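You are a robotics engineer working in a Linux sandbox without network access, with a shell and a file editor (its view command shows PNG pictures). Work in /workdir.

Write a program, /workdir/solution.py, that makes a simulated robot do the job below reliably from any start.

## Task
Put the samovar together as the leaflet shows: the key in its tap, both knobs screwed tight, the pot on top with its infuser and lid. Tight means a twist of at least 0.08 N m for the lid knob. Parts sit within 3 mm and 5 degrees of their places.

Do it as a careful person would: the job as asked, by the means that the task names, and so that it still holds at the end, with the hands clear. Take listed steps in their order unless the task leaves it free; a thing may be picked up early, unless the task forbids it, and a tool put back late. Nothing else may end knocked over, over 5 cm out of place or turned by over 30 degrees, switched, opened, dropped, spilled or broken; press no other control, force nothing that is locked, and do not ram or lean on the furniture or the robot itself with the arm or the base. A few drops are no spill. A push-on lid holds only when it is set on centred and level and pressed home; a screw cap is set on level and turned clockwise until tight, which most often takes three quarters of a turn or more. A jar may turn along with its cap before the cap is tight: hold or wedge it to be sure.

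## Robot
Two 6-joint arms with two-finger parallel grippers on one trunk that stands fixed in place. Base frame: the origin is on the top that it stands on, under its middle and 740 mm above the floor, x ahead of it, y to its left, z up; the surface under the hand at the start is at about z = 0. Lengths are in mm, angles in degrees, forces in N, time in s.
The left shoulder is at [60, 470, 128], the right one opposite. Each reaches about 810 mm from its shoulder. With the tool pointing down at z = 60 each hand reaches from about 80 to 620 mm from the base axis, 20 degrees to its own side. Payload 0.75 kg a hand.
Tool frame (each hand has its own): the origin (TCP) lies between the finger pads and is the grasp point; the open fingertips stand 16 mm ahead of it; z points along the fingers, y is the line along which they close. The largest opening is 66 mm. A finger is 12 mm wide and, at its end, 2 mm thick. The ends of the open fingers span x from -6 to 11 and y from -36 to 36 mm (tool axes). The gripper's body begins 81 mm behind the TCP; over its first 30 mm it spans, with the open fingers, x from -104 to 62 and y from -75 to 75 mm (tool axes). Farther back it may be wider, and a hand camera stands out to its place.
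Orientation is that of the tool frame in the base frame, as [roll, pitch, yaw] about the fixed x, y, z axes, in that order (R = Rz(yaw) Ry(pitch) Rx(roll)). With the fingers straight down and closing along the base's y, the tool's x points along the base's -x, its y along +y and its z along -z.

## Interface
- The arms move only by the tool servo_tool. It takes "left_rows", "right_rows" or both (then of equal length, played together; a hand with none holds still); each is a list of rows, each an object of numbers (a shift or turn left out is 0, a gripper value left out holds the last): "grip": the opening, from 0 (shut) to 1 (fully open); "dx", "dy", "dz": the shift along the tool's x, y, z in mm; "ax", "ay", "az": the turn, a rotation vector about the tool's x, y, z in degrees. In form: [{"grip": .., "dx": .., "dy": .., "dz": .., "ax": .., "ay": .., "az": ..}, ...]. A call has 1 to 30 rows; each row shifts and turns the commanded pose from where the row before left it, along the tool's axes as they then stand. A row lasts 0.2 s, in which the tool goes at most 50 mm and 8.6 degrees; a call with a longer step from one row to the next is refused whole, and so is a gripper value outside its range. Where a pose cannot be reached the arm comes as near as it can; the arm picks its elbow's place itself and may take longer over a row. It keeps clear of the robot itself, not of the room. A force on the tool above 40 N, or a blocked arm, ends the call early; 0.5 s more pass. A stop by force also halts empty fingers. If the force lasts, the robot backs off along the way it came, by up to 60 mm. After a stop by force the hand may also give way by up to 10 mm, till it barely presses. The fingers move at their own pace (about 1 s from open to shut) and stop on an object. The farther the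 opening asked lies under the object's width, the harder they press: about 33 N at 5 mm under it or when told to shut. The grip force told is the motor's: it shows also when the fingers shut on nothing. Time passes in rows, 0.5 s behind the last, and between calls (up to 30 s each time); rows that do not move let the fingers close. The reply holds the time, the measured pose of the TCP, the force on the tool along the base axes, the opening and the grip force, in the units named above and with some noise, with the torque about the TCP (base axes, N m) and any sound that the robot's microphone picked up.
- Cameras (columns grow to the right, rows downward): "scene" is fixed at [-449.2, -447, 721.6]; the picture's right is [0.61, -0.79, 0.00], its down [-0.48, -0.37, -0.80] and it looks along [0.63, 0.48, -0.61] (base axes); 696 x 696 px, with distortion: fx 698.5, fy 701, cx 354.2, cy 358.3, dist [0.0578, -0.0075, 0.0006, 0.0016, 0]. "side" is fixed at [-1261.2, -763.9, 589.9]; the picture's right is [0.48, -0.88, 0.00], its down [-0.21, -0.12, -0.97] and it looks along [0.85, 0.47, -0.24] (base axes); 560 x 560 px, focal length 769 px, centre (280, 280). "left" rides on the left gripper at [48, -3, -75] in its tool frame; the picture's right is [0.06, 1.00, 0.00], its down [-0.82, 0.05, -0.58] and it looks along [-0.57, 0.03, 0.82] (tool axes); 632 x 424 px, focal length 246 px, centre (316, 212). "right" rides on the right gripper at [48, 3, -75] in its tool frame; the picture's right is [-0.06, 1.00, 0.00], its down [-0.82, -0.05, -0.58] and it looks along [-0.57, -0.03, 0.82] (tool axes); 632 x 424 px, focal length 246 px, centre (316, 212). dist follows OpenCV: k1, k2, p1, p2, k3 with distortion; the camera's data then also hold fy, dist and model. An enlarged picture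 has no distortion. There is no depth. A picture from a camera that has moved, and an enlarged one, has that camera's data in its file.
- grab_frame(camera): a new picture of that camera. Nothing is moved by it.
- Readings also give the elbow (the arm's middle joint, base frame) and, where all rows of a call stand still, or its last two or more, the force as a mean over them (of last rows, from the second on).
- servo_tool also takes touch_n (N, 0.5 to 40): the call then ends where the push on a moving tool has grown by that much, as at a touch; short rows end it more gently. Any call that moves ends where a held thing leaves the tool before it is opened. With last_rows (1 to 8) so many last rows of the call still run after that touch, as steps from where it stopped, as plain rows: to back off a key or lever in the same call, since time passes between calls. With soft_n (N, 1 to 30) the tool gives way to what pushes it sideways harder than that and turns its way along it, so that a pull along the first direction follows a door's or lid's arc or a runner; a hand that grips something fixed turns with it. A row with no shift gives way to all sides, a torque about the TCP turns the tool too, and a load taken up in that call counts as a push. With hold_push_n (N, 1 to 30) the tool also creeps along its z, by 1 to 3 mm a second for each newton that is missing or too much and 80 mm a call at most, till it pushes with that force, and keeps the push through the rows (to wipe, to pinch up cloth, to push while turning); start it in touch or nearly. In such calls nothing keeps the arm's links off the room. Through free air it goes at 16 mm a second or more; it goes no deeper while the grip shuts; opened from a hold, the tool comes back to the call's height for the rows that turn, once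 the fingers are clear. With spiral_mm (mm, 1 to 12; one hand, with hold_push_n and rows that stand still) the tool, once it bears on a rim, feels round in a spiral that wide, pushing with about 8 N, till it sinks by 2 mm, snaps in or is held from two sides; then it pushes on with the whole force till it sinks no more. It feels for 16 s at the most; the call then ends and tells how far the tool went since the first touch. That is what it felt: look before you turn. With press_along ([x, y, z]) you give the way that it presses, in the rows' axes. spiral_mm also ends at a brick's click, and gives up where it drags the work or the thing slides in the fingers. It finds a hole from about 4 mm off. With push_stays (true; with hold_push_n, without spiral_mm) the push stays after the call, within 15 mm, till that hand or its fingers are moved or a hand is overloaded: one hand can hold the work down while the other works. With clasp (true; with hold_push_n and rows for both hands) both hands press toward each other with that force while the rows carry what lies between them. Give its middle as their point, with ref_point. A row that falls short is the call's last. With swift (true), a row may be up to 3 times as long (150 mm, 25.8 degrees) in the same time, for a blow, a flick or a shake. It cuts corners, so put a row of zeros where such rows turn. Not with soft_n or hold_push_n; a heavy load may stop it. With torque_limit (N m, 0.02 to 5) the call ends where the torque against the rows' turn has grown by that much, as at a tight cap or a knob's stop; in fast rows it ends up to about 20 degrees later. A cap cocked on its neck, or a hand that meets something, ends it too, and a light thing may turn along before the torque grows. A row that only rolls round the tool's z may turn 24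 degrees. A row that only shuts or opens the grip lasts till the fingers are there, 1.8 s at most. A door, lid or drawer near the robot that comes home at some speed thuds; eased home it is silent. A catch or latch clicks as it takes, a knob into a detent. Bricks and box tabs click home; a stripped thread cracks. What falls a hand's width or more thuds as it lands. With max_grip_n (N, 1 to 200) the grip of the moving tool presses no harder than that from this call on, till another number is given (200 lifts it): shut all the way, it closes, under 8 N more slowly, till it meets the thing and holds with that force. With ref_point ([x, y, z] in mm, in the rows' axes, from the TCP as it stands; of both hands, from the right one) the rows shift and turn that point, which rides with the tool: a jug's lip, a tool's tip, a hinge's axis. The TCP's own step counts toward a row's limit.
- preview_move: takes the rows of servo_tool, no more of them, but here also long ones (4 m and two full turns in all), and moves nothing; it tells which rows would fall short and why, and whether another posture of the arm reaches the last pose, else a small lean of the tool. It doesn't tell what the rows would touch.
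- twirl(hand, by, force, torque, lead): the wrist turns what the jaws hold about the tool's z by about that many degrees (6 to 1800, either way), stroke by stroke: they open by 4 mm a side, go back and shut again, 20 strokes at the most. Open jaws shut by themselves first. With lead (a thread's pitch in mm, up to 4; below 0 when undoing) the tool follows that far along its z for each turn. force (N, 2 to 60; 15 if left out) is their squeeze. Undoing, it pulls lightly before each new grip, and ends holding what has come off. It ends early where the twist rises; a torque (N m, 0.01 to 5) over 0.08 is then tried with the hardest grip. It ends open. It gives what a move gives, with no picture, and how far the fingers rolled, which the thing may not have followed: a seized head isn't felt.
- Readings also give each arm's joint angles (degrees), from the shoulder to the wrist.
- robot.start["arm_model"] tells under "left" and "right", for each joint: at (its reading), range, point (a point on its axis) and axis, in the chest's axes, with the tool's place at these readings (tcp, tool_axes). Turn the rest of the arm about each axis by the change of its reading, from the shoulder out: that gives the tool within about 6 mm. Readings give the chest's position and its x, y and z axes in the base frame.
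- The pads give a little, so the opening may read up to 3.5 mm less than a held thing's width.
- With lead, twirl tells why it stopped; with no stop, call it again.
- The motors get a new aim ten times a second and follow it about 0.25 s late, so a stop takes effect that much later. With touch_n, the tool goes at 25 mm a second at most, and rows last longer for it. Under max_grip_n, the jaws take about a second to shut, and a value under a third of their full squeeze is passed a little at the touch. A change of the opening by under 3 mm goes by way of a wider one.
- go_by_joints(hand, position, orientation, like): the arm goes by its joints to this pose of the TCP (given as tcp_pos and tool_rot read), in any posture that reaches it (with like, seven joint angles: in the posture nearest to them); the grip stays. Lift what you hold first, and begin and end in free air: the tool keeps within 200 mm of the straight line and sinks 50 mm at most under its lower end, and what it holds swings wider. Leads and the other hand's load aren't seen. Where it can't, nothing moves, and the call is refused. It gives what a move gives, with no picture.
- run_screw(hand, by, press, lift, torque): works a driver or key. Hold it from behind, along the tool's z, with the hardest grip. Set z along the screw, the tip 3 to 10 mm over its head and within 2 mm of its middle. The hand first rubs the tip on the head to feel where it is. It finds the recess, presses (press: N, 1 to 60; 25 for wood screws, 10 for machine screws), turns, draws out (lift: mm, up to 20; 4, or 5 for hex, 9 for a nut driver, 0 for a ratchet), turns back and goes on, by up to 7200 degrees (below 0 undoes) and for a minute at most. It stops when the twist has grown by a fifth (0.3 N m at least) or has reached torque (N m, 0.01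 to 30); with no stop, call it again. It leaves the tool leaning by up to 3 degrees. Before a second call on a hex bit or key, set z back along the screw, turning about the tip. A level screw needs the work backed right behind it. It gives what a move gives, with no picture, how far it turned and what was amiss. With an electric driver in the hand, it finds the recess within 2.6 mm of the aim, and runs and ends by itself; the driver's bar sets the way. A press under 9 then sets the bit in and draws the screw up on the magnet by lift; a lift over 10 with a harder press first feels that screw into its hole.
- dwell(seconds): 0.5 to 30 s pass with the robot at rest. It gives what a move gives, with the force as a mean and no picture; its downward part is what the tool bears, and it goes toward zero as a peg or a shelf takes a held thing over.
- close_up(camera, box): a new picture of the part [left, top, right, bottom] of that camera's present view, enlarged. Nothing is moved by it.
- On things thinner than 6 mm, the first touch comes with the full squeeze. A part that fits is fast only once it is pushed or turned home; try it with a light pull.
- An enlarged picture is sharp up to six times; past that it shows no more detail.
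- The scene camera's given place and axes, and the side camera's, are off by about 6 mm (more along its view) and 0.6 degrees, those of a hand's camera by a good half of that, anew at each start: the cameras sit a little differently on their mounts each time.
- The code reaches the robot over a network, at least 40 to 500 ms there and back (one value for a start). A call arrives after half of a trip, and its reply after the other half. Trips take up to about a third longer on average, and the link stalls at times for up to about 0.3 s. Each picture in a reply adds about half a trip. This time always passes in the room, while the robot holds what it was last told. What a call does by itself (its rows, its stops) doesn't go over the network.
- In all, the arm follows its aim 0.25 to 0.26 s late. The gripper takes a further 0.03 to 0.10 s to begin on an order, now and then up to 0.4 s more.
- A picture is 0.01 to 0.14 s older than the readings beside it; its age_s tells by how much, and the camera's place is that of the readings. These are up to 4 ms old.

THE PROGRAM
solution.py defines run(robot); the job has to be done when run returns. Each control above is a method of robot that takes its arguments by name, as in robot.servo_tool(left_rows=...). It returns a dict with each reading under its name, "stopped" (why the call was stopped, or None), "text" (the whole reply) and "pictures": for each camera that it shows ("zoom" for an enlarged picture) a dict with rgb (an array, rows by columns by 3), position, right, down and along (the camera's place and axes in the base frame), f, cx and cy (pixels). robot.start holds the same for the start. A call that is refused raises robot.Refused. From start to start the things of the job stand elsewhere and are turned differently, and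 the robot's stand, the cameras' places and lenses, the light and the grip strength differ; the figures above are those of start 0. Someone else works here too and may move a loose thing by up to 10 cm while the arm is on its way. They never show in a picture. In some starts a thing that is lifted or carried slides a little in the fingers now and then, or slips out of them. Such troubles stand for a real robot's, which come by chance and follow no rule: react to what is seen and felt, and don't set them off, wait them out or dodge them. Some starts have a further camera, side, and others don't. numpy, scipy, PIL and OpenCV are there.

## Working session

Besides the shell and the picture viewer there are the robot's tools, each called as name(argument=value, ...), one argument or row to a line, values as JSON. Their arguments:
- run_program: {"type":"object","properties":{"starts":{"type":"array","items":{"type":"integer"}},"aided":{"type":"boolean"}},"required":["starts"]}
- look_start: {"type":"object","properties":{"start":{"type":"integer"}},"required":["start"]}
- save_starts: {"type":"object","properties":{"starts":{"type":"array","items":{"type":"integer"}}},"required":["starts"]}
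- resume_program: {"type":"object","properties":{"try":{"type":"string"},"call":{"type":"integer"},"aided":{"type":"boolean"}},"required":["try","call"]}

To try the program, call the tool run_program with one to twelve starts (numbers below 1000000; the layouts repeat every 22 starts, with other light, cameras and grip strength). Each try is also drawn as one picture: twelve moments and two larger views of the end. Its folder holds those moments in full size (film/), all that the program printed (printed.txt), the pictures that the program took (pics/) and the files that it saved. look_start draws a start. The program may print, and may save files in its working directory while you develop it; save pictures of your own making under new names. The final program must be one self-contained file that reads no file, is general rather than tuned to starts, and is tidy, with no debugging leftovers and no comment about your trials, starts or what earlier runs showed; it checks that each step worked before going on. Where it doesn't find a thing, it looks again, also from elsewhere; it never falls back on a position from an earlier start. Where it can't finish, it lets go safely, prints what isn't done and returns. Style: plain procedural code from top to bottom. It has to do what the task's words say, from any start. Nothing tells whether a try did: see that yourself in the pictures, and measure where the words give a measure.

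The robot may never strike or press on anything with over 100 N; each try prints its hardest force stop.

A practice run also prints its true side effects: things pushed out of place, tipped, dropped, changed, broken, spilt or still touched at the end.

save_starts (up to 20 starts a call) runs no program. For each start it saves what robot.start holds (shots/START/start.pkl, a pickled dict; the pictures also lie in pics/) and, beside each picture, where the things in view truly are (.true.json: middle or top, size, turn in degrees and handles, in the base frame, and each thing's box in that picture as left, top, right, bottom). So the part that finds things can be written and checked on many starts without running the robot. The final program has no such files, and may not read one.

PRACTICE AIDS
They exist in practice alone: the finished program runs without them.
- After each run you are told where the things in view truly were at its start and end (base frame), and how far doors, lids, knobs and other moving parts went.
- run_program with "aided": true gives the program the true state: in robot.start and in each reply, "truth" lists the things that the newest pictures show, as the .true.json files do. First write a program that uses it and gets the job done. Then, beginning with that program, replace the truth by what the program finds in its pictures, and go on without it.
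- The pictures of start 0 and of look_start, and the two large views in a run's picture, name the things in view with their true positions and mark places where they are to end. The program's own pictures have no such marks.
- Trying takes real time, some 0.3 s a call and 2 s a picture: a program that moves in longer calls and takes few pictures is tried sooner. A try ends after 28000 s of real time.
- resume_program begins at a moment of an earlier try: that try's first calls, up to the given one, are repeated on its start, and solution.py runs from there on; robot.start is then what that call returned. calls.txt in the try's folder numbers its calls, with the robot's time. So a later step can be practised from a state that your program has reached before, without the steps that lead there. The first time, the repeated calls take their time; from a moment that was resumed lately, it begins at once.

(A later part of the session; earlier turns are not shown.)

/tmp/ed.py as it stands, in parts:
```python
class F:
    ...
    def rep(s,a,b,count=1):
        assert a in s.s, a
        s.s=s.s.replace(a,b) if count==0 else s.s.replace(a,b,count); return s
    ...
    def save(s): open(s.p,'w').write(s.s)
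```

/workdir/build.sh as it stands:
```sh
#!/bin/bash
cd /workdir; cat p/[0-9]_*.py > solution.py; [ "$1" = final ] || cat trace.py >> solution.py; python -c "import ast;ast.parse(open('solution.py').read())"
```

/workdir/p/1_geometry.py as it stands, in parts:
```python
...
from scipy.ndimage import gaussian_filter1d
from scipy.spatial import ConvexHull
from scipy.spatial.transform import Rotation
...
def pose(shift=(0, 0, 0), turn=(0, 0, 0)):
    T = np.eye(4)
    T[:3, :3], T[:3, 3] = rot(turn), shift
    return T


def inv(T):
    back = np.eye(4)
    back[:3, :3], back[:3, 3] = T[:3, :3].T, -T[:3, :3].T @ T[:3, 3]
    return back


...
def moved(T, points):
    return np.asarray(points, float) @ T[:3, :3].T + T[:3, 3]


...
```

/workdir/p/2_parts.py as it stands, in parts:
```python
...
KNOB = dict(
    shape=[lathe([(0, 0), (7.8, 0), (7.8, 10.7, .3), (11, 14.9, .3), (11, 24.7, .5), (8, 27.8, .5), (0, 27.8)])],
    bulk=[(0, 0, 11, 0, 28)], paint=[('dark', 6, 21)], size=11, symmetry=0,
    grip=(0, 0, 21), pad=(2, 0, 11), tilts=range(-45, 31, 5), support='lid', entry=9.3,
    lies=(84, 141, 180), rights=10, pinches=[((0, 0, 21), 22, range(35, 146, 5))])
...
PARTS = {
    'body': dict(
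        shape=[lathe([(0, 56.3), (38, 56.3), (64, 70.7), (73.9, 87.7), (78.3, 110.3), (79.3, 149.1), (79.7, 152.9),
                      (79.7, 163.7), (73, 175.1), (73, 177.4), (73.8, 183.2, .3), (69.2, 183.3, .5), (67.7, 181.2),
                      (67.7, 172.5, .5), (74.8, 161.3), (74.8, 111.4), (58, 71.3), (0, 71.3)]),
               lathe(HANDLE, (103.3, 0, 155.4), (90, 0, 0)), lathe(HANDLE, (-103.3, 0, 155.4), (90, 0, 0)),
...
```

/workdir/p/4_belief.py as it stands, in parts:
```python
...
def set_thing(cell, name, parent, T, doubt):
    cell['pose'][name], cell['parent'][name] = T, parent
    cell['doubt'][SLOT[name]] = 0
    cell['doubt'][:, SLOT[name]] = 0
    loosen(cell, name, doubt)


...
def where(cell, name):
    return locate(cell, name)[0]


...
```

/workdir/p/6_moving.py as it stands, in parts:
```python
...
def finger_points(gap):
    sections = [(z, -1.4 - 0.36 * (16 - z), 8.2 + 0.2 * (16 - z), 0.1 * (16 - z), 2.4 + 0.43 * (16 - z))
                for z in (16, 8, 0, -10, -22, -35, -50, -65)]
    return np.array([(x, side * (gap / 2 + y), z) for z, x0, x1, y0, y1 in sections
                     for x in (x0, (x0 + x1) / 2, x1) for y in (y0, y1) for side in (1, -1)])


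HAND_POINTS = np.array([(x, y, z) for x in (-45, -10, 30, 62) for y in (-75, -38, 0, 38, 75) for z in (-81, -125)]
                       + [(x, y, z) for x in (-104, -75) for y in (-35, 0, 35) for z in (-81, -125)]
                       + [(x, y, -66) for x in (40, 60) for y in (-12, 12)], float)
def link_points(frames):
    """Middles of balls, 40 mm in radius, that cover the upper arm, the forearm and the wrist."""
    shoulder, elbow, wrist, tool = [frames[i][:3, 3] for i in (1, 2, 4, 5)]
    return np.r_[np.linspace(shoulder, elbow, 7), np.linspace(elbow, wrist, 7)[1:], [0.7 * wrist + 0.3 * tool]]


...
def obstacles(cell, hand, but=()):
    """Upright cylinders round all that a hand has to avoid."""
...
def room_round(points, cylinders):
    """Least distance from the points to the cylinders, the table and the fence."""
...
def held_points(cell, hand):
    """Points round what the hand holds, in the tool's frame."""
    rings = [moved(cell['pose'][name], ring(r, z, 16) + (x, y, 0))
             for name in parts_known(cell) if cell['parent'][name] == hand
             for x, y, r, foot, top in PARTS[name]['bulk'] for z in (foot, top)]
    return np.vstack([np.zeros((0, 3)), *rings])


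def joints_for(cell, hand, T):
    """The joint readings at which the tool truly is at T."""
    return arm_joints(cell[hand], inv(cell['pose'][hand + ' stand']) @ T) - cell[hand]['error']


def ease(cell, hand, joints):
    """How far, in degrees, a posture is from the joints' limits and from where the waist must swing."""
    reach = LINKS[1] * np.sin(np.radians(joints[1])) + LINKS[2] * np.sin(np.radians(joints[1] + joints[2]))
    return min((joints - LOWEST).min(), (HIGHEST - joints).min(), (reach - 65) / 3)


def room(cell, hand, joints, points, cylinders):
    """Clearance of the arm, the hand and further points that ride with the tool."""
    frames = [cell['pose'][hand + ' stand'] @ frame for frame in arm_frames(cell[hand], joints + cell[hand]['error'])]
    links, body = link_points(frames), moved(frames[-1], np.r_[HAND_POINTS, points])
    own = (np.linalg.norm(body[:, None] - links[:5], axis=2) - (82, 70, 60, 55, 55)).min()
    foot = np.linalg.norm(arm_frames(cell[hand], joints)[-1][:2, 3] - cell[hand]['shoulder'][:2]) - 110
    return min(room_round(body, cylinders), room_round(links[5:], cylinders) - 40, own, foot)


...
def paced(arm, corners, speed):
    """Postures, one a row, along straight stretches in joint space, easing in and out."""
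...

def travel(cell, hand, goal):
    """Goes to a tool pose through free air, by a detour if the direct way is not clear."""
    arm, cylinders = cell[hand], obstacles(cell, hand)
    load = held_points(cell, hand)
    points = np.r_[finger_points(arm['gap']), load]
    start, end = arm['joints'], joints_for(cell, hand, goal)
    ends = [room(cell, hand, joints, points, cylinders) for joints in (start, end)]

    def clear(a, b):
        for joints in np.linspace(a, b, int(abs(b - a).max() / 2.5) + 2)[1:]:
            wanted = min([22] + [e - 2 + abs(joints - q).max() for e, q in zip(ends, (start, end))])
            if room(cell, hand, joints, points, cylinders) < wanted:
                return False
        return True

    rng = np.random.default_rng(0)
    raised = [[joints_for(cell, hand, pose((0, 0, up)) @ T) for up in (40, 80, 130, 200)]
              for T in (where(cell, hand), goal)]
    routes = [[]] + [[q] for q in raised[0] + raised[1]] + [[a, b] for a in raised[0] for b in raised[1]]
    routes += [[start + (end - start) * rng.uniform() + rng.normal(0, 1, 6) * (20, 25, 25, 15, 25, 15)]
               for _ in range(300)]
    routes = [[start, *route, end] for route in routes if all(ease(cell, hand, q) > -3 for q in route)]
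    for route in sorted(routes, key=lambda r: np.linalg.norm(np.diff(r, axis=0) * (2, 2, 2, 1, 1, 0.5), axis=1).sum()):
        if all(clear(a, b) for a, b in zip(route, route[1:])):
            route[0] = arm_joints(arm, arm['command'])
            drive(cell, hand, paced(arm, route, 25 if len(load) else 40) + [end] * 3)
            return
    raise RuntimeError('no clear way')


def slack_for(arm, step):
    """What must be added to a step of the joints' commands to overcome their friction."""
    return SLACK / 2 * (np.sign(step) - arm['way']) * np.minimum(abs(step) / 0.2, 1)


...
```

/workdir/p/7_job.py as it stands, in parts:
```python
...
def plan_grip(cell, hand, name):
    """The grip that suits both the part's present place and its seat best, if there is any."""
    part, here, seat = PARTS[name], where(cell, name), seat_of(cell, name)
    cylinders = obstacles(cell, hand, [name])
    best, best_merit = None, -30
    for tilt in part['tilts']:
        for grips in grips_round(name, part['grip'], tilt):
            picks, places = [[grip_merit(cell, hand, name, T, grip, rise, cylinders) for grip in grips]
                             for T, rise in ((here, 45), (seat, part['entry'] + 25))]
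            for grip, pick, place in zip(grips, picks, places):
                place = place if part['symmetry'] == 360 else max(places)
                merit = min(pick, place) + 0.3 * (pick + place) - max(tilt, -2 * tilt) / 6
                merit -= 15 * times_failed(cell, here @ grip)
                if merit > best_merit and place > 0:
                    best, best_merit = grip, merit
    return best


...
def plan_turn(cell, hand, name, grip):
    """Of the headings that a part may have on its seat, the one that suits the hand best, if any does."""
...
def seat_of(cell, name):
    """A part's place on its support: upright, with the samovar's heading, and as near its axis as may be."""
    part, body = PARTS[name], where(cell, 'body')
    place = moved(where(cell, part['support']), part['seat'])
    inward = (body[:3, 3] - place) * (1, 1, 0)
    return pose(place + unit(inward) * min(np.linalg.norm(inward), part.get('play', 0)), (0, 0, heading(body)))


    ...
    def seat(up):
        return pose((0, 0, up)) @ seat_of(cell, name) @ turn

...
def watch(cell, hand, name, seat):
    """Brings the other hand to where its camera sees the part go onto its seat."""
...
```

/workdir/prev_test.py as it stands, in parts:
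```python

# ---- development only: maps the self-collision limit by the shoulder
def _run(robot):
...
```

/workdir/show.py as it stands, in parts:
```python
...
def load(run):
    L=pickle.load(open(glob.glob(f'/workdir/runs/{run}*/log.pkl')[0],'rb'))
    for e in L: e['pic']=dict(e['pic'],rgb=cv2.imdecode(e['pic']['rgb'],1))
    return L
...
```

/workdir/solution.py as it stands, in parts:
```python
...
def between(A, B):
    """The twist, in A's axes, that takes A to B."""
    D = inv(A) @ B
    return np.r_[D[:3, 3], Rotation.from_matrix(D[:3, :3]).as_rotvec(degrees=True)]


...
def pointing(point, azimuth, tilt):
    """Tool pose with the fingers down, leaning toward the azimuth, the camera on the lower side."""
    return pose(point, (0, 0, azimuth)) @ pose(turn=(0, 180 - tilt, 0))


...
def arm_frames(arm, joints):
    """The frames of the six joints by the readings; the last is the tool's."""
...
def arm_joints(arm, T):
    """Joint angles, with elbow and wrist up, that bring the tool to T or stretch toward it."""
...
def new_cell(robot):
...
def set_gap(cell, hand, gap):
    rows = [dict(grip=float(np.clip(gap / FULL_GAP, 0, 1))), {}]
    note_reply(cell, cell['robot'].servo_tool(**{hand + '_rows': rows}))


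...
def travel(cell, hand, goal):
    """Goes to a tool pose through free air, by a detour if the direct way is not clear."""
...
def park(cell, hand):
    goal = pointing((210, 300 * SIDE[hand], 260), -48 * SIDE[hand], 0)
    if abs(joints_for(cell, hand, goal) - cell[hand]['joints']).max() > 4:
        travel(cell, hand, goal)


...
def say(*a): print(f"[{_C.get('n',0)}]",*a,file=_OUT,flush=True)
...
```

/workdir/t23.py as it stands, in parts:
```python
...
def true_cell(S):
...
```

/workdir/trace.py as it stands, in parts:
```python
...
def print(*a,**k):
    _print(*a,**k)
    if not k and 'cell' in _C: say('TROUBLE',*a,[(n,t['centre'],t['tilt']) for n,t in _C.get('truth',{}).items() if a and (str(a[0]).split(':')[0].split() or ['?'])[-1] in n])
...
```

```bash
cd /workdir; cat > t26.py <<'EOF'
from t23 import *
import re
from scipy.optimize import minimize
np.set_printoptions(precision=1,suppress=True,linewidth=200)
cell=true_cell(13); D=pickle.load(open('runs/024_start13/prev.pkl','rb'))
ok=np.array([not re.search(r'row[ \d,]* 11 ',t) for q,T,t in D]); print(ok.sum(),len(ok))
S=cell['left']['shoulder']; print(S)
Ts=np.array([T for q,T,t in D]); Q=np.array([q for q,T,t in D])
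cyl=np.array([(*S[:2],90,0,130)])
mine=np.array([room(cell,'left',q,finger_points(66),cyl) for q in Q])
for th in (0,4,10,18,25): print(th,'accept',(mine>th).sum(),'of which bad',((mine>th)&~ok).sum(),'good rejected',((mine<=th)&ok).sum())
r=np.hypot(*(Ts[:,:2,3]-S[:2]).T)
import matplotlib; matplotlib.use('Agg'); import matplotlib.pyplot as plt
u=(Ts[:,:2,3]-S[:2])/r[:,None]
out=np.degrees(np.arcsin((Ts[:,:2,2]*u).sum(1))); xr=np.degrees(np.arccos(np.clip((Ts[:,:2,0]*u).sum(1),-1,1)))
fig,ax=plt.subplots(1,3,figsize=(18,6)); c=np.where(ok,'g','r')
ax[0].scatter(r,out,c=c,s=10); ax[1].scatter(r,xr,c=c,s=10); ax[2].scatter(mine,out,c=c,s=10); plt.savefig('v/a.png',dpi=70)
EOF
python t26.py
```

```text
136 700
[ 59.8 470.  128.2]
0 accept 121 of which bad 32 good rejected 47
4 accept 91 of which bad 21 good rejected 66
10 accept 59 of which bad 7 good rejected 84
18 accept 38 of which bad 2 good rejected 100
25 accept 28 of which bad 0 good rejected 108Traceback (most recent call last):
  File "/workdir/t26.py", line 13, in <module>
    import matplotlib; matplotlib.use('Agg'); import matplotlib.pyplot as plt
    ^^^^^^^^^^^^^^^^^
ModuleNotFoundError: No module named 'matplotlib'
```

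```bash
cd /workdir; cat > t26.py <<'EOF'
from t23 import *
import re
from scipy.optimize import differential_evolution
np.set_printoptions(precision=1,suppress=True,linewidth=200)
cell=true_cell(13); D=pickle.load(open('runs/024_start13/prev.pkl','rb'))
ok=np.array([not re.search(r'row[ \d,]* 11 ',t) for q,T,t in D])
S=cell['left']['shoulder']
Ts=np.array([T for q,T,t in D]); Q=np.array([q for q,T,t in D])
def model(p,n):
    H=p[0]; out=[]
    for k in range(n):
        x,y,z,r=p[1+4*k:5+4*k]
        for s in (1,-1):
            c=Ts[:,:3,:3]@np.array([x,s*y,z])+Ts[:,:3,3]
            out.append(np.hypot(np.hypot(*(c[:,:2]-S[:2]).T),np.maximum(c[:,2]-H,0))-r)
    return np.min(out,0)
for n in (1,2,3):
    f=lambda p: np.mean(np.log1p(np.exp(np.clip(-model(p,n)*(2*ok-1)/2,-50,8))))
    r=differential_evolution(f,[(0,250)]+[(-110,70),(0,80),(-200,20),(50,200)]*n,seed=1,maxiter=300,popsize=12,tol=1e-4)
    m=model(r.x,n); print(n,r.x,r.fun,'bad accepted',((m>0)&~ok).sum(),np.sort(m[~ok])[-5:],'good rejected',((m<0)&ok).sum(),np.sort(m[ok])[:5])
EOF
python t26.py
```

```text
1 [ 40.1  -5.   26.5 -32.1 145.6] 0.15410191023609876 bad accepted 20 [ 4.9  6.2  9.5 11.8 12.2] good rejected 21 [-15.1 -11.6  -8.1  -6.5  -5.2]
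2 [  41.7  -10.3   28.3 -110.4  169.4   -2.8   32.9  -18.5  135.4] 0.12594817621779275 bad accepted 17 [ 5.9  6.1  7.6  8.2 14.6] good rejected 18 [-10.8  -8.9  -8.   -5.8  -4.9]
3 [ 37.   43.1  69.8 -40.   94.5 -60.7  25.4 -75.6 118.9  -4.1  33.2 -13.9 134. ] 0.10712241721643746 bad accepted 17 [5.2 5.9 6.2 6.7 7.5] good rejected 15 [-9.8 -7.8 -6.4 -5.2 -3.7]
```

```bash
cd /workdir; cat > t27.py <<'EOF'
from t23 import *
import re
np.set_printoptions(precision=0,suppress=True,linewidth=200)
cell=true_cell(13); D=pickle.load(open('runs/024_start13/prev.pkl','rb'))
S=cell['left']['shoulder']; rows=[]
for q,T,t in D:
    ok=not re.search(r'row[ \d,]* 11 ',t); d=T[:2,3]-S[:2]; r=np.hypot(*d); u=d/r
    inward=-np.degrees(np.arcsin(T[:2,2]@u)); xr=np.degrees(np.arctan2(u[0]*T[1,0]-u[1]*T[0,0],T[:2,0]@u))
    if r<135 and (ok or (inward>15 and abs(abs(xr)-90)>55 and r>105)): rows.append((ok,r,np.degrees(np.arctan2(d[1],d[0])),T[2,3],inward,xr,q))
for o in sorted(rows,key=lambda o:o[1]): print('OK ' if o[0] else '   ',np.array(o[1:6]),o[6])
print(sorted(round(np.hypot(*(where(true_cell(s),'left knob')[:2,3]-S[:2]))) for s in range(22)))
EOF
python t27.py
```

```text
    [106. -75.  44.  21. 172.] [-79.  -8. 140.   2.  69.   4.]
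    [ 108. -129.   64.   30.  158.] [-140.   -2.  134.    6.   80.    8.]
    [ 110. -126.   48.   20.  152.] [-138.   -8.  140.    7.   70.   13.]
    [111. -53.  39.  19. -35.] [ -67.   -6.  140.    9.   68. -164.]
    [ 111.  -85.   64.   15. -173.] [-83. -17. 140.  -1.  72.  -4.]
    [113. -97.  54.  16.  32.] [-85. -12. 140.  -7.  70. 163.]
    [113. -95.  66.  23.  34.] [-80.  -6. 136.  -9.  78. 166.]
OK  [ 114.  -83.   15.   21. -175.] [-81.  -1. 142.  -1.  60.  -2.]
    [ 114.  -68.   66.   18. -162.] [-62. -13. 138.  -4.  74.  -9.]
    [ 116. -119.   17.   22.  155.] [-130.    1.  140.    7.   62.   10.]
    [ 119.  -78.   55.   40. -172.] [-74.   9. 129.  -2.  82.  -2.]
    [ 119. -116.   38.   40.  152.] [-131.   16.  129.    9.   81.    7.]
OK  [ 119.  -86.   60.   17. -169.] [-82. -12. 138.  -2.  71.  -6.]
    [ 119.  -58.   38.   36. -149.] [-42.  13. 131. -10.  78.  -9.]
    [119. -43.  29.  37. 168.] [-49.  11. 132.   4.  74.   4.]
    [ 121.  -80.   65.   24. -152.] [-68.  -4. 134.  -8.  77. -12.]
    [ 123.  -63.   24.   41. -152.] [-47.  21. 128. -10.  79.  -7.]
    [ 124.  -55.   54.   45. -178.] [-54.  13. 127.  -1.  85.  -1.]
    [125. -41.  60.  26.  35.] [-25.   1. 133. -10.  78. 166.]
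OK  [ 126.  -88.   31.   43. -169.] [-82.  18. 127.  -4.  79.  -3.]
OK  [126. -86.  68.   4. 177.] [-86. -24. 142.   0.  66.   3.]
OK  [127. -47.  53.  39. 179.] [-47.  10. 128.   0.  81.   0.]
    [129. -64.  23.  18. -30.] [ -75.   -1.  140.    8.   61. -165.]
OK  [ 130.  -83.   35.   29. -169.] [-78.   5. 133.  -3.  71.  -4.]
OK  [131. -62.  31.  19. 166.] [-67.  -2. 138.   3.  64.   7.]
    [ 131. -103.   37.   34. -146.] [-86.  13. 129. -11.  78. -10.]
    [ 131.  -40.   33.   30. -161.] [-32.   8. 132.  -6.  72.  -7.]
OK  [ 132. -102.   27.   37.  171.] [-107.   14.  129.    3.   74.    3.]
    [ 132. -103.   49.   23.   30.] [-91.   0. 134.  -9.  73. 167.]
OK  [ 133. -120.   54.   49. -173.] [-116.   18.  123.   -3.   88.   -2.]
OK  [ 134.  -62.   48.   15. -165.] [-58.  -8. 138.  -3.  66.  -9.]
OK  [135. -60.  26.  -1. 169.] [-60. -19. 149.  -0.  49.  12.]
[112, 118, 121, 122, 123, 123, 127, 128, 129, 131, 135, 136, 136, 137, 141, 142, 143, 144, 146, 146, 149, 153]
```

```bash
cd /workdir; cat > prev_test.py <<'EOF'


# ---- development only: maps the self-collision limit by the shoulder
def _run(robot):
    cell=new_cell(robot); _C['cell']=cell; rng=np.random.default_rng(1); out=[]
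    park(cell,'left'); park(cell,'right')
    travel(cell,'left',pointing((70,290,120),-90,0))
    arm=cell['left']
    def ok(T):
        q=arm_joints(arm,T)
        path=np.linspace(arm['joints'],q,5)[1:]; rows=[]; A=arm['command']
        for j in path:
            B=arm_frames(arm,j)[-1]; rows.append(dict(zip(('dx','dy','dz','ax','ay','az'),between(A,B).tolist()))); A=B
        return 'every row' in robot.r.preview_move(left_rows=rows)['text']
    for gap in (31,66):
        set_gap(cell,'left',gap)
        for b,side,tilt,z in [(b,0,t,25) for b in (-90,-105) for t in (0,-10,-20,-30,-40)]+[(b,0,-20,25) for b in (-45,-60,-75,-120)]+[(-90,s,-20,25) for s in (7,15,30,60)]+[(-90,0,-20,z) for z in (15,40,70,100)]+[(-90,180,t,25) for t in (10,25,40)]:
            lo,hi=90,154
            for _ in range(6):
                r=(lo+hi)/2
                T=pointing(arm['shoulder']*(1,1,0)+(r*np.cos(np.radians(b)),r*np.sin(np.radians(b)),z),b+side,tilt)
                if ok(T): hi=r
                else: lo=r
            say('LIM gap',gap,'bearing',b,'side',side,'tilt',tilt,'z',z,'r',hi,arm_joints(arm,T))
EOF
./build.sh; cat prev_test.py >> solution.py
```

```text
(no output)
```

run_program(
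  starts=[12],
  aided=true,
)

```text
start 12: the program ran to its end; ended at 70 s after 305 calls; force stops 0; side effects: none; picture: runs/025_start12/film.png
truly, at the start (base frame, mm): brass samovar middle [203.0, 32.0, 92.0], turned -87.0 degrees; tap key middle [41.0, 237.0, 38.0], turned -91.0 degrees; samovar lid middle [192.0, 290.0, 26.0], turned -91.0 degrees; samovar crown middle [83.0, -281.0, 24.0], turned -85.0 degrees; flowered samovar pot middle [241.0, -233.0, 44.0], turned -85.0 degrees; tea infuser middle [129.0, -183.0, 26.0], turned -85.0 degrees; china pot lid middle [173.0, -306.0, 21.0], turned -85.0 degrees; lid knob middle [58.0, 352.0, 18.0], turned -91.0 degrees; lid knob middle [57.0, 297.0, 18.0], turned -91.0 degrees; samovar leaflet middle [488.0, 336.0, 133.0], turned -87.0 degrees; green tray middle [142.0, 291.0, 15.0], turned -91.0 degrees; green tray middle [159.0, -239.0, 7.0], turned -85.0 degrees
truly, at the end (base frame, mm): brass samovar middle [203.0, 32.0, 92.0], turned -87.0 degrees; tap key middle [41.0, 237.0, 38.0], turned -91.0 degrees; samovar lid middle [192.0, 290.0, 26.0], turned -91.0 degrees; samovar crown middle [83.0, -281.0, 24.0], turned -85.0 degrees; flowered samovar pot middle [241.0, -233.0, 44.0], turned -85.0 degrees; tea infuser middle [129.0, -183.0, 26.0], turned -85.0 degrees; china pot lid middle [173.0, -306.0, 21.0], turned -85.0 degrees; lid knob middle [58.0, 352.0, 18.0], turned -91.0 degrees; lid knob middle [57.0, 297.0, 18.0], turned -91.0 degrees; green tray middle [142.0, 291.0, 15.0], turned -91.0 degrees; green tray middle [159.0, -239.0, 7.0], turned -85.0 degrees; samovar leaflet middle [488.0, 336.0, 133.0], turned -87.0 degrees
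```

```bash
cd /workdir; grep LIM runs/025_start12/trace.txt | cut -d' ' -f3-
```

```text
gap 31 bearing -90 side 0 tilt 0 z 25 r 136.0 [-90.  -17.8 148.2  -0.   49.6   0. ]
gap 31 bearing -90 side 0 tilt -10 z 25 r 127.0 [-90.  -10.4 144.1  -0.   56.3  -0. ]
gap 31 bearing -90 side 0 tilt -20 z 25 r 118.0 [-90.   -3.4 140.7  -0.   62.6  -0. ]
gap 31 bearing -90 side 0 tilt -30 z 25 r 117.0 [-90.    5.6 135.8   0.   68.6   0. ]
gap 31 bearing -90 side 0 tilt -40 z 25 r 117.0 [-90.   14.1 131.2  -0.   74.7  -0. ]
gap 31 bearing -105 side 0 tilt 0 z 25 r 139.0 [-105.   -16.7  147.6    0.    49.1   -0. ]
gap 31 bearing -105 side 0 tilt -10 z 25 r 129.0 [-105.   -10.   143.7   -0.    56.2   -0. ]
gap 31 bearing -105 side 0 tilt -20 z 25 r 121.0 [-105.    -2.6  140.    -0.    62.6   -0. ]
gap 31 bearing -105 side 0 tilt -30 z 25 r 121.0 [-105.     6.2  135.    -0.    68.7   -0. ]
gap 31 bearing -105 side 0 tilt -40 z 25 r 120.0 [-105.    14.4  130.8   -0.    74.8   -0. ]
gap 31 bearing -45 side 0 tilt -20 z 25 r 123.0 [-45.   -2.2 139.6  -0.   62.6  -0. ]
gap 31 bearing -60 side 0 tilt -20 z 25 r 120.0 [-60.   -3.  140.3   0.   62.6  -0. ]
gap 31 bearing -75 side 0 tilt -20 z 25 r 113.0 [-75.   -4.2 141.4   0.   62.7   0. ]
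gap 31 bearing -120 side 0 tilt -20 z 25 r 121.0 [-120.    -2.6  140.    -0.    62.6    0. ]
gap 31 bearing -90 side 7 tilt -20 z 25 r 115.0 [-87.4  -3.8 141.1  -1.7  62.6  -3.4]
gap 31 bearing -90 side 15 tilt -20 z 25 r 115.0 [-84.4  -4.1 141.3  -3.6  62.5  -7.2]
gap 31 bearing -90 side 30 tilt -20 z 25 r 123.0 [-79.4  -3.4 140.7  -7.4  61.8 -14.8]
gap 31 bearing -90 side 60 tilt -20 z 25 r 141.0 [-71.3  -3.4 140.8 -15.3  58.9 -31.5]
gap 31 bearing -90 side 0 tilt -20 z 15 r 117.0 [-90.   -1.1 141.5   0.   59.6   0. ]
gap 31 bearing -90 side 0 tilt -20 z 40 r 120.0 [-90.  -6. 139.  -0.  67.  -0.]
gap 31 bearing -90 side 0 tilt -20 z 70 r 121.0 [-90.  -10.8 135.5  -0.   75.3   0. ]
gap 31 bearing -90 side 0 tilt -20 z 100 r 120.0 [-90.  -15.2 132.1  -0.   83.2   0. ]
gap 31 bearing -90 side 180 tilt 10 z 25 r 154 [ -90.    -4.8  139.5    0.    55.3 -180. ]
gap 31 bearing -90 side 180 tilt 25 z 25 r 154 [ -90.     7.4  131.3    0.    66.3 -180. ]
gap 31 bearing -90 side 180 tilt 40 z 25 r 154 [ -90.    19.1  123.7    0.    77.2 -180. ]
gap 66 bearing -90 side 0 tilt 0 z 25 r 133.0 [-90.  -18.3 148.5  -0.   49.8  -0. ]
gap 66 bearing -90 side 0 tilt -10 z 25 r 124.0 [-90.  -11.4 144.8  -0.   56.6   0. ]
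gap 66 bearing -90 side 0 tilt -20 z 25 r 116.0 [-90.   -3.8 141.1  -0.   62.7   0. ]
gap 66 bearing -90 side 0 tilt -30 z 25 r 115.0 [-90.    5.2 136.2   0.   68.5  -0. ]
gap 66 bearing -90 side 0 tilt -40 z 25 r 115.0 [-90.   13.8 131.6  -0.   74.6  -0. ]
gap 66 bearing -105 side 0 tilt 0 z 25 r 133.0 [-105.   -18.3  148.5    0.    49.8   -0. ]
gap 66 bearing -105 side 0 tilt -10 z 25 r 124.0 [-105.   -11.4  144.8   -0.    56.6   -0. ]
gap 66 bearing -105 side 0 tilt -20 z 25 r 117.0 [-105.    -3.4  140.7   -0.    62.6   -0. ]
gap 66 bearing -105 side 0 tilt -30 z 25 r 116.0 [-105.     5.2  136.2   -0.    68.5   -0. ]
gap 66 bearing -105 side 0 tilt -40 z 25 r 116.0 [-105.    13.8  131.6   -0.    74.6   -0. ]
gap 66 bearing -45 side 0 tilt -20 z 25 r 119.0 [-45.   -3.  140.3  -0.   62.6  -0. ]
gap 66 bearing -60 side 0 tilt -20 z 25 r 118.0 [-60.   -3.4 140.7   0.   62.6  -0. ]
gap 66 bearing -75 side 0 tilt -20 z 25 r 112.0 [-75.   -4.6 141.8  -0.   62.8   0. ]
gap 66 bearing -120 side 0 tilt -20 z 25 r 114.0 [-120.    -4.2  141.4    0.    62.7    0. ]
gap 66 bearing -90 side 7 tilt -20 z 25 r 112.0 [-87.3  -4.6 141.9  -1.7  62.7  -3.3]
gap 66 bearing -90 side 15 tilt -20 z 25 r 117.0 [-84.5  -3.7 141.   -3.6  62.5  -7.2]
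gap 66 bearing -90 side 30 tilt -20 z 25 r 131.0 [-79.8  -1.8 139.3  -7.6  61.7 -15.1]
gap 66 bearing -90 side 60 tilt -20 z 25 r 150.0 [-72.1  -1.9 139.4 -15.6  58.6 -32.1]
gap 66 bearing -90 side 0 tilt -20 z 15 r 114.0 [-90.   -1.9 142.2  -0.   59.6  -0. ]
gap 66 bearing -90 side 0 tilt -20 z 40 r 119.0 [-90.  -6. 139.  -0.  67.  -0.]
gap 66 bearing -90 side 0 tilt -20 z 70 r 120.0 [-90.  -11.2 135.8  -0.   75.4  -0. ]
gap 66 bearing -90 side 0 tilt -20 z 100 r 119.0 [-90.  -15.2 132.1  -0.   83.2   0. ]
gap 66 bearing -90 side 180 tilt 10 z 25 r 154 [ -90.    -4.8  139.5    0.    55.3 -180. ]
gap 66 bearing -90 side 180 tilt 25 z 25 r 154 [ -90.     7.4  131.3    0.    66.3 -180. ]
gap 66 bearing -90 side 180 tilt 40 z 25 r 154 [ -90.    19.1  123.7    0.    77.2 -180. ]
```

```bash
cd /workdir; cat > t28.py <<'EOF'
from t23 import *
np.set_printoptions(precision=1,suppress=True,linewidth=200)
print(sorted(round(np.hypot(*(where(c,'left knob')[:2,3]-c['left']['shoulder'][:2]))) for c in map(true_cell,range(22))))
cell=true_cell(0)
for n in ('key','lid','left knob'): set_thing(cell,n,PARTS[n]['support'],pose(PARTS[n]['seat']),np.eye(6))
g=pointing(KNOB['grip'],0,-45)@pose(np.negative(KNOB['pad']))
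set_thing(cell,'right knob','left',inv(g),np.eye(6))
A=cell['left']; T=arm_frames(A,np.array([-48.4,21.3,126.7,-35.8,73.,153.7]))[-1]; A['joints']=arm_joints(A,pose((0,0,45))@T); A['gap']=21
turn=plan_turn(cell,'left','right knob',g); seat=seat_of(cell,'right knob')@turn
def drive(cell,h,ps,**k): cell[h]['joints']=ps[-1]; cell[h]['command']=arm_frames(cell[h],ps[-1])[-1]
watch(cell,'left','right knob',seat); print(where(cell,'right')[:3,3])
goal=pose((0,0,34))@seat@g; end=joints_for(cell,'left',goal); print(A['joints'],end)
cyl=obstacles(cell,'left'); pts=np.r_[finger_points(21),held_points(cell,'left')]
for u in np.linspace(0,1,15):
    q=A['joints']+(end-A['joints'])*u; fr=arm_frames(A,q); b=moved(fr[-1],np.r_[HAND_POINTS,pts]); L=link_points(fr)
    print(round(u,2),fr[-1][:3,3],round(room(cell,'left',q,pts,cyl)),'hand',round(room_round(b,cyl)),'links',round(room_round(L[5:],cyl)-40),round(ease(cell,'left',q)))
for up in (0,20,40,80,130,200):
    q=joints_for(cell,'left',pose((0,0,up))@goal); print(up,q,round(room(cell,'left',q,pts,cyl)),round(ease(cell,'left',q)))
travel(cell,'left',goal)
EOF
python t28.py
```

```text
[113, 118, 120, 122, 123, 123, 127, 128, 129, 131, 135, 135, 136, 137, 141, 142, 143, 144, 146, 146, 149, 153]Traceback (most recent call last):
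  File "/workdir/t28.py", line 11, in <module>
    watch(cell,'left','right knob',seat); print(where(cell,'right')[:3,3])
    ~~~~~^^^^^^^^^^^^^^^^^^^^^^^^^^^^^^^
  File "<string>", line 1505, in watch
  File "<string>", line 1049, in travel
  File "<string>", line 993, in drive
AttributeError: type object 'R' has no attribute 'servo_tool'
```

```bash
cd /workdir; sed -i 's/^watch(cell/import t23; t23.drive=drive\nwatch(cell/' t28.py; python t28.py 2>&1 | tail -28; python - <<'EOF'
from t23 import *
print([(s,round(np.hypot(*(where(c,'left knob')[:2,3]-c['left']['shoulder'][:2])))) for s in range(22) for c in [true_cell(s)] if np.hypot(*(where(c,'left knob')[:2,3]-c['left']['shoulder'][:2]))<130])
EOF
```

```text
[-48.4  13.  124.9 -34.5  81.3 147.7] [-86.4  44.6  37.   45.   93.3  98.5]
0.0 [ 89.1 268.9  71.9] 47 hand 47 links 104 20
0.07 [109.1 257.3  71.2] 46 hand 46 links 79 24
0.14 [129.6 243.   71.9] 21 hand 21 links 55 27
0.21 [150.  226.   74.1] -4 hand -4 links 32 31
0.29 [169.7 206.3  78.2] 2 hand 2 links 15 34
0.36 [188.3 184.2  84.5] -18 hand -18 links 11 35
0.43 [205.1 160.1  93.1] -31 hand -31 links -1 35
0.5 [219.8 134.2 104.3] -29 hand -29 links -11 34
0.57 [231.7 107.2 118.1] -29 hand -29 links 0 33
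0.64 [240.6  79.7 134.4] -38 hand -38 links 11 32
0.71 [246.2  52.4 153.1] -46 hand -46 links 25 31
0.79 [248.3  26.  174.2] -41 hand -41 links 45 30
0.86 [246.8   1.2 197.2] -17 hand -17 links 68 29
0.93 [241.9 -21.2 221.9] -5 hand -5 links 91 29
1.0 [233.8 -40.7 247.9] 20 hand 20 links 70 23
0 [-86.4  44.6  37.   45.   93.3  98.5] 20 23
20 [-86.4  45.9  31.   45.3  96.7 101.9] 29 17
40 [-86.4  48.2  22.9  45.9 100.7 106. ] 46 9
80 [-86.4  56.3   0.   49.  110.8 117.4] 65 -14
130 [-86.4  52.6   0.   50.1 113.2 120.4] 71 -14
200 [-86.4  48.    0.   51.8 116.1 124.4] 70 -14
Traceback (most recent call last):
  File "/workdir/t28.py", line 20, in <module>
    travel(cell,'left',goal)
    ~~~~~~^^^^^^^^^^^^^^^^^^
  File "<string>", line 1051, in travel
RuntimeError: no clear way
[(4, 123), (6, 113), (12, 118), (13, 123), (15, 128), (16, 120), (17, 122), (18, 129), (21, 127)]
```

```bash
cd /workdir; python - <<'EOF'
from ed import F
f=F('p/6_moving.py')
f.between("def travel(","def slack_for",'''def find_route(cell, hand, goal):
    """The shortest chain of clear stretches in joint space to a tool pose, by way of raised and random postures."""
    arm, cylinders, rng = cell[hand], obstacles(cell, hand), np.random.default_rng(0)
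    points = np.r_[finger_points(arm['gap']), held_points(cell, hand)]
    ends = arm['joints'], joints_for(cell, hand, goal)
    end_room = [room(cell, hand, joints, points, cylinders) for joints in ends]

    def is_free(joints):
        wanted = min([22] + [space - 2 + abs(joints - end).max() for space, end in zip(end_room, ends)])
        return room(cell, hand, joints, points, cylinders) >= wanted

    @cache
    def is_clear(a, b):
        return all(map(is_free, np.linspace(nodes[a], nodes[b], int(abs(nodes[b] - nodes[a]).max() / 2.5) + 2)[1:]))

    nodes = [joints_for(cell, hand, pose((0, 0, up)) @ T) for up in (20, 40, 80, 130, 200)
             for T in (where(cell, hand), goal)]
    nodes += list(np.linspace(*ends, 300) + rng.normal(0, 1, (300, 6)) * (20, 25, 25, 15, 25, 15))
    nodes = np.array([*ends, *(joints for joints in nodes if ease(cell, hand, joints) > -3 and is_free(joints))])
    lengths = np.linalg.norm((nodes[:, None] - nodes) * (2, 2, 2, 1, 1, 0.5), axis=2) + 15
    for _ in range(1500):
        before, chain = dijkstra(lengths, indices=0, return_predecessors=True)[1], [1]
        while chain[0] > 0:
            chain.insert(0, before[chain[0]])
        if chain[0] < 0:
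            break
        blocked = next((stretch for stretch in zip(chain, chain[1:]) if not is_clear(*stretch)), None)
        if blocked is None:
            return nodes[chain]
        lengths[blocked] = np.inf
    raise RuntimeError('no clear way')


def travel(cell, hand, goal):
    """Goes to a tool pose through free air, more slowly with a load."""
    arm, route = cell[hand], find_route(cell, hand, goal)
    route[0] = arm_joints(arm, arm['command'])
    drive(cell, hand, paced(arm, route, 25 if len(held_points(cell, hand)) else 40) + [route[-1]] * 3)


''')
f.rep("cell[hand]['shoulder'][:2]) - 110","cell[hand]['shoulder'][:2]) - 106")
f.rep('''HAND_POINTS = np.array([(x, y, z) for x in (-45, -10, 30, 62) for y in (-75, -38, 0, 38, 75) for z in (-81, -125)]''','''HAND_POINTS = np.array([(x, y, z) for x in (-45, -10, 30, 62) for y in (-75, -38, 0, 38, 75) for z in (-81, -125)]''')
f.save()
f=F('p/1_geometry.py')
f.rep("import re\n","import re\nfrom functools import cache\n")
f.rep("from scipy.spatial import ConvexHull","from scipy.sparse.csgraph import dijkstra\nfrom scipy.spatial import ConvexHull").save()
f=F('p/7_job.py')
f.rep('''    best, best_merit = None, -30
    for tilt in part['tilts']:
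''','''    wished = np.interp(np.hypot(*(here[:2, 3] - cell[hand]['shoulder'][:2])), (123, 150), (-40, 0))
    best, best_merit = None, -30
    for tilt in part['tilts']:
''')
f.rep("- max(tilt, -2 * tilt) / 6","- max(tilt - wished, 2 * (wished - tilt)) / (3 if wished else 6)")
f.rep('''"""The grip that suits both the part's present place and its seat best, if there is any."""''','''"""The grip that suits both the part's place and its seat best, if any; near the shoulder it leans inward."""''')
f.save()
EOF
cat >> t28.py <<'EOF'
t=time.time(); A['joints']=np.array([-48.4,13.,124.9,-34.5,81.3,147.7]); print(find_route(cell,'left',goal),time.time()-t)
EOF
python t28.py 2>&1 | tail -5; ls runs/022*/drops.pkl; sed -n '/^\[1001\]/,/^\[1030\]/p' runs/023_start13/trace.txt | cut -c1-150 | head -70
```

```text
200 [-86.4  48.    0.   51.8 116.1 124.4] 70 -14
[[-48.4  13.  124.9 -34.5  81.3 147.7]
 [-53.7   3.3  87.9  -6.1  92.9 131.7]
 [-67.6  12.7  55.   20.6  62.3 123.7]
 [-86.4  44.6  37.   45.   93.3  98.5]] 2.2366130352020264
[1001] gap right 17.1 17.3 0.1
[1001] DROP crown 9 31 [ 152.  -257.4  131.7]
[1001] TROUBLE crown: DROPPED [('samovar crown', [141.0, -264.0, 39.0], 58)]
[1002] gap right 0 0.0 25.8
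[1003] gap right 17.1 16.8 0.1
[1005] travel left [210. 300. 260.] miss [ 2.8  1.4 -3.6 -0.  -1.3 -0.3]
[1006] travel right [ 155.2 -257.1  169.8] miss [ 1.3 -0.7 -5.  -1.2 -1.  -0.1]
[1008]   see right crown #1860 share 0.25 sig 1.7 d [ 1.9  5.7 -0.9] [ 1.3 -0.8 -0. ] search
[1008]   see right crown #1861 share 0.30 sig 1.0 d [ -0.6   3.4 -22.6] [ 6.2 -2.6  1.7] search
[1008]   see right crown #1862 share 0.26 sig 0.9 d [ 4.8  3.3 -7.1] [-0.  -6.8  1.7] search
[1008]   see right crown #1863 share 0.31 sig 1.4 d [ 4.7 -2.6 -3.7] [-8.2  2.2  6.9] search
[1008] confirm right crown False [ 122.5 -299.9   27.2] 61 
[1009]   see right crown #1864 share 0.18 sig 1.0 d [-0.4  8.4 -0.4] [-4.3  1.5 -6.4] search
[1009]   see right crown #1865 share 0.16 sig 1.8 d [13.6 18.4 -7.7] [  0.5   1.9 -14.1] search
[1009]   see right crown #1866 share 0.19 sig 0.9 d [-0.5  6.6  4.4] [-2.6  3.3 -6.1] search
[1009] confirm right crown False [231.4 -73.4  27.2] 61 
[1010]   see right crown #1867 share 0.14 sig 0.7 d [0.1 2.9 0.5] [0.2 0.4 0. ] search
[1010]   see right crown #1868 share 0.33 sig 0.8 d [ 0.7  7.6 -5.1] [ 2.4  2.6 -4.8] search
[1010]   see right crown #1869 share 0.25 sig 1.7 d [  6.5   4.8 -15. ] [ 6.3 -8.7  8.1] search
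[1010]   see right crown #1870 share 0.19 sig 1.0 d [ -1.8  -3.2 -24.6] [ 2.6  2.6 -4.8] search
[1010] confirm right crown False [ 157.1 -321.1   43. ] 90 
[1011] travel right [ 172.2 -254.8  169.8] miss [-3.9 -1.4 -3.  -1.  -0.5  0.3]
[1013]   see right crown #1871 share 0.25 sig 1.5 d [ 0.2  7.1 -4.1] [ 0.8 -0.2  0. ] search
[1013]   see right crown #1872 share 0.31 sig 1.1 d [ -1.9   3.9 -26.4] [ 6.4 -0.6 -2. ] search
[1013]   see right crown #1873 share 0.23 sig 0.5 d [-0.5 -2.1 -0.1] [-4.1  1.1  0. ] search
[1013]   see right crown #1874 share 0.26 sig 0.4 d [ -0.5   5.2 -12.3] [-0.   1.1 -0.4] search
[1013] confirm right crown False [ 122.5 -299.9   27.2] 61 
[1014]   see right crown #1875 share 0.25 sig 2.4 d [ 0.8  5.8 -6.8] [ 1.   0.4 -0. ] search
[1014]   see right crown #1876 share 0.31 sig 1.1 d [ -2.7   4.1 -27.9] [ 6.8 -1.8 -0.2] search
[1014]   see right crown #1877 share 0.27 sig 0.5 d [-1.2  5.1 -9.7] [ 2.4  1.6 -0.6] search
[1014]   see right crown #1878 share 0.25 sig 0.8 d [  2.6   4.  -11.1] [-0.5 -5.6  1.4] search
[1014] confirm right crown False [ 107.8 -269.7   43. ] 90 
[1015]   see right crown #1879 share 0.17 sig 0.8 d [-7.7 -0.6 -0.2] [ 0.1 -0.6  0. ] search
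[1015]   see right crown #1880 share 0.30 sig 0.3 d [-0.6  2.4 -5.4] [-0.8 -0.7  1.6] search
[1015]   see right crown #1881 share 0.23 sig 0.5 d [ 0.2 -5.8  3.4] [-0.3  1.  -3.7] search
[1015]   see right crown #1882 share 0.33 sig 2.9 d [4.3 9.3 5.7] [20.7 -5.3 -8.9] search
[1015] confirm right crown False [ 115.7 -291.    43. ] 90 
[1016] travel right [  77.  -294.   169.8] miss [ 1.5 -0.2 -4.5 -1.1 -0.8 -0.1]
[1018]   see right crown #1883 share 0.26 sig 1.6 d [4.1 3.8 2.6] [0.3 1.  0. ] search
[1018]   see right crown #1884 share 0.26 sig 0.6 d [ 0.9 -1.5  2.3] [-2.9 -3.8  1.3] search
[1018]   see right crown #1885 share 0.32 sig 1.4 d [ 0.5 -8.3  4.6] [-9.1 -6.1 -0.7] search
[1018]   see right crown #1886 share 0.31 sig 0.8 d [ 0.4  4.  -5.7] [-5.3  1.4 -2.3] search
[1018] confirm right crown False [ 135.4 -279.4   10.9] 18 
[1019]   see right crown #1887 share 0.29 sig 0.5 d [ 3.8  4.1 -0.3] [-0.2 -0.3 -0. ] search
[1019]   see right crown #1888 share 0.28 sig 0.9 d [ 3.7  2.1 -2. ] [ 2.6 -6.4  2.2] search
[1019]   see right crown #1889 share 0.33 sig 1.2 d [ 0.6 -6.7  4.2] [-7.3 -6.1 -0.4] search
[1019]   see right crown #1890 share 0.31 sig 0.6 d [ 2.5  3.8 -4.9] [-4.   1.1 -2.5] search
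[1019] confirm right crown False [ 129. -311.   43.] 90 
[1020]   see right crown #1891 share 0.25 sig 1.2 d [ 4.6  4.4 -0.6] [0.8 0.6 0. ] search
[1020]   see right crown #1892 share 0.28 sig 0.6 d [ 4.7  3.4 -2.6] [ 3.5 -3.4  1.2] search
[1020]   see right crown #1893 share 0.25 sig 0.8 d [2.8 2.6 6.4] [ 5.4 -3.4 -0.4] search
[1020]   see right crown #1894 share 0.34 sig 1.4 d [ 6.3 -8.5  4.5] [-9.1 -5.8 -1. ] search
[1020] confirm right crown False [  89. -273.   43.] 90 
[1021] travel right [  71.9 -198.9  169.8] miss [-4.7  0.  -4.7 -1.2 -0.8 -0.3]
[1023]   see right crown #1895 share 0.32 sig 1.1 d [ 0.9 -1.9  3.4] [-0.5 -0.3  0. ] search
[1023]   see right crown #1896 share 0.32 sig 1.3 d [-4.   0.9 -5.4] [-2.5  4.4 -9.2] search
[1023]   see right crown #1897 share 0.35 sig 1.3 d [ 1.1 -4.  -9.5] [ 9.4 -0.1  3.2] search
[1023]   see right crown #1898 share 0.25 sig 0.9 d [-1.3 -0.7 -7.7] [ 5.5 -0.2 -4.8] search
[1023] confirm right crown False [ 139.5 -317.9   27.2] 61 
[1024]   see right crown #1899 share 0.28 sig 2.9 d [-7.7  7.1  4.2] [-0.3  1.8 -0. ] search
[1024]   see right crown #1900 share 0.33 sig 2.5 d [-9.3  2.5 30.3] [-17.8   5.1  -4.8] search
[1024]   see right crown #1901 share 0.33 sig 0.9 d [-2.3 -0.2 -5.8] [ 2.8  4.7 -5.1] search
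[1024]   see right crown #1902 share 0.30 sig 0.9 d [-5.2  3.3  2.8] [-1.1  6.  -3.7] search
[1024] confirm right crown False [ 150.5 -317.9   27.2] 61 
[1025]   see right crown #1903 share 0.24 sig 0.8 d [5.1 4.3 1.3] [ 0.7 -0.1  0. ] search
[1025]   see right crown #1904 share 0.23 sig 0.6 d [  5.8  -2.5 -13.8] [-1.5 -1.3  3.6] search
[1025]   see right crown #1905 share 0.35 sig 0.5 d [ 0.1  0.4 -4.2] [-3.   0.3 -2. ] search
[1025]   see right crown #1906 share 0.27 sig 0.8 d [-1.2  1.6  1.6] [ 5.7  1.9 -0.6] search
[1025] confirm right crown False [ 102.1 -279.5   27.2] 61 
[1026] travel right [ 252.2 -210.2  169.8] miss [-2.9 -1.4 -1.5 -1.  -0.2  0.2]ls: cannot access 'runs/022*/drops.pkl': No such file or directory
```

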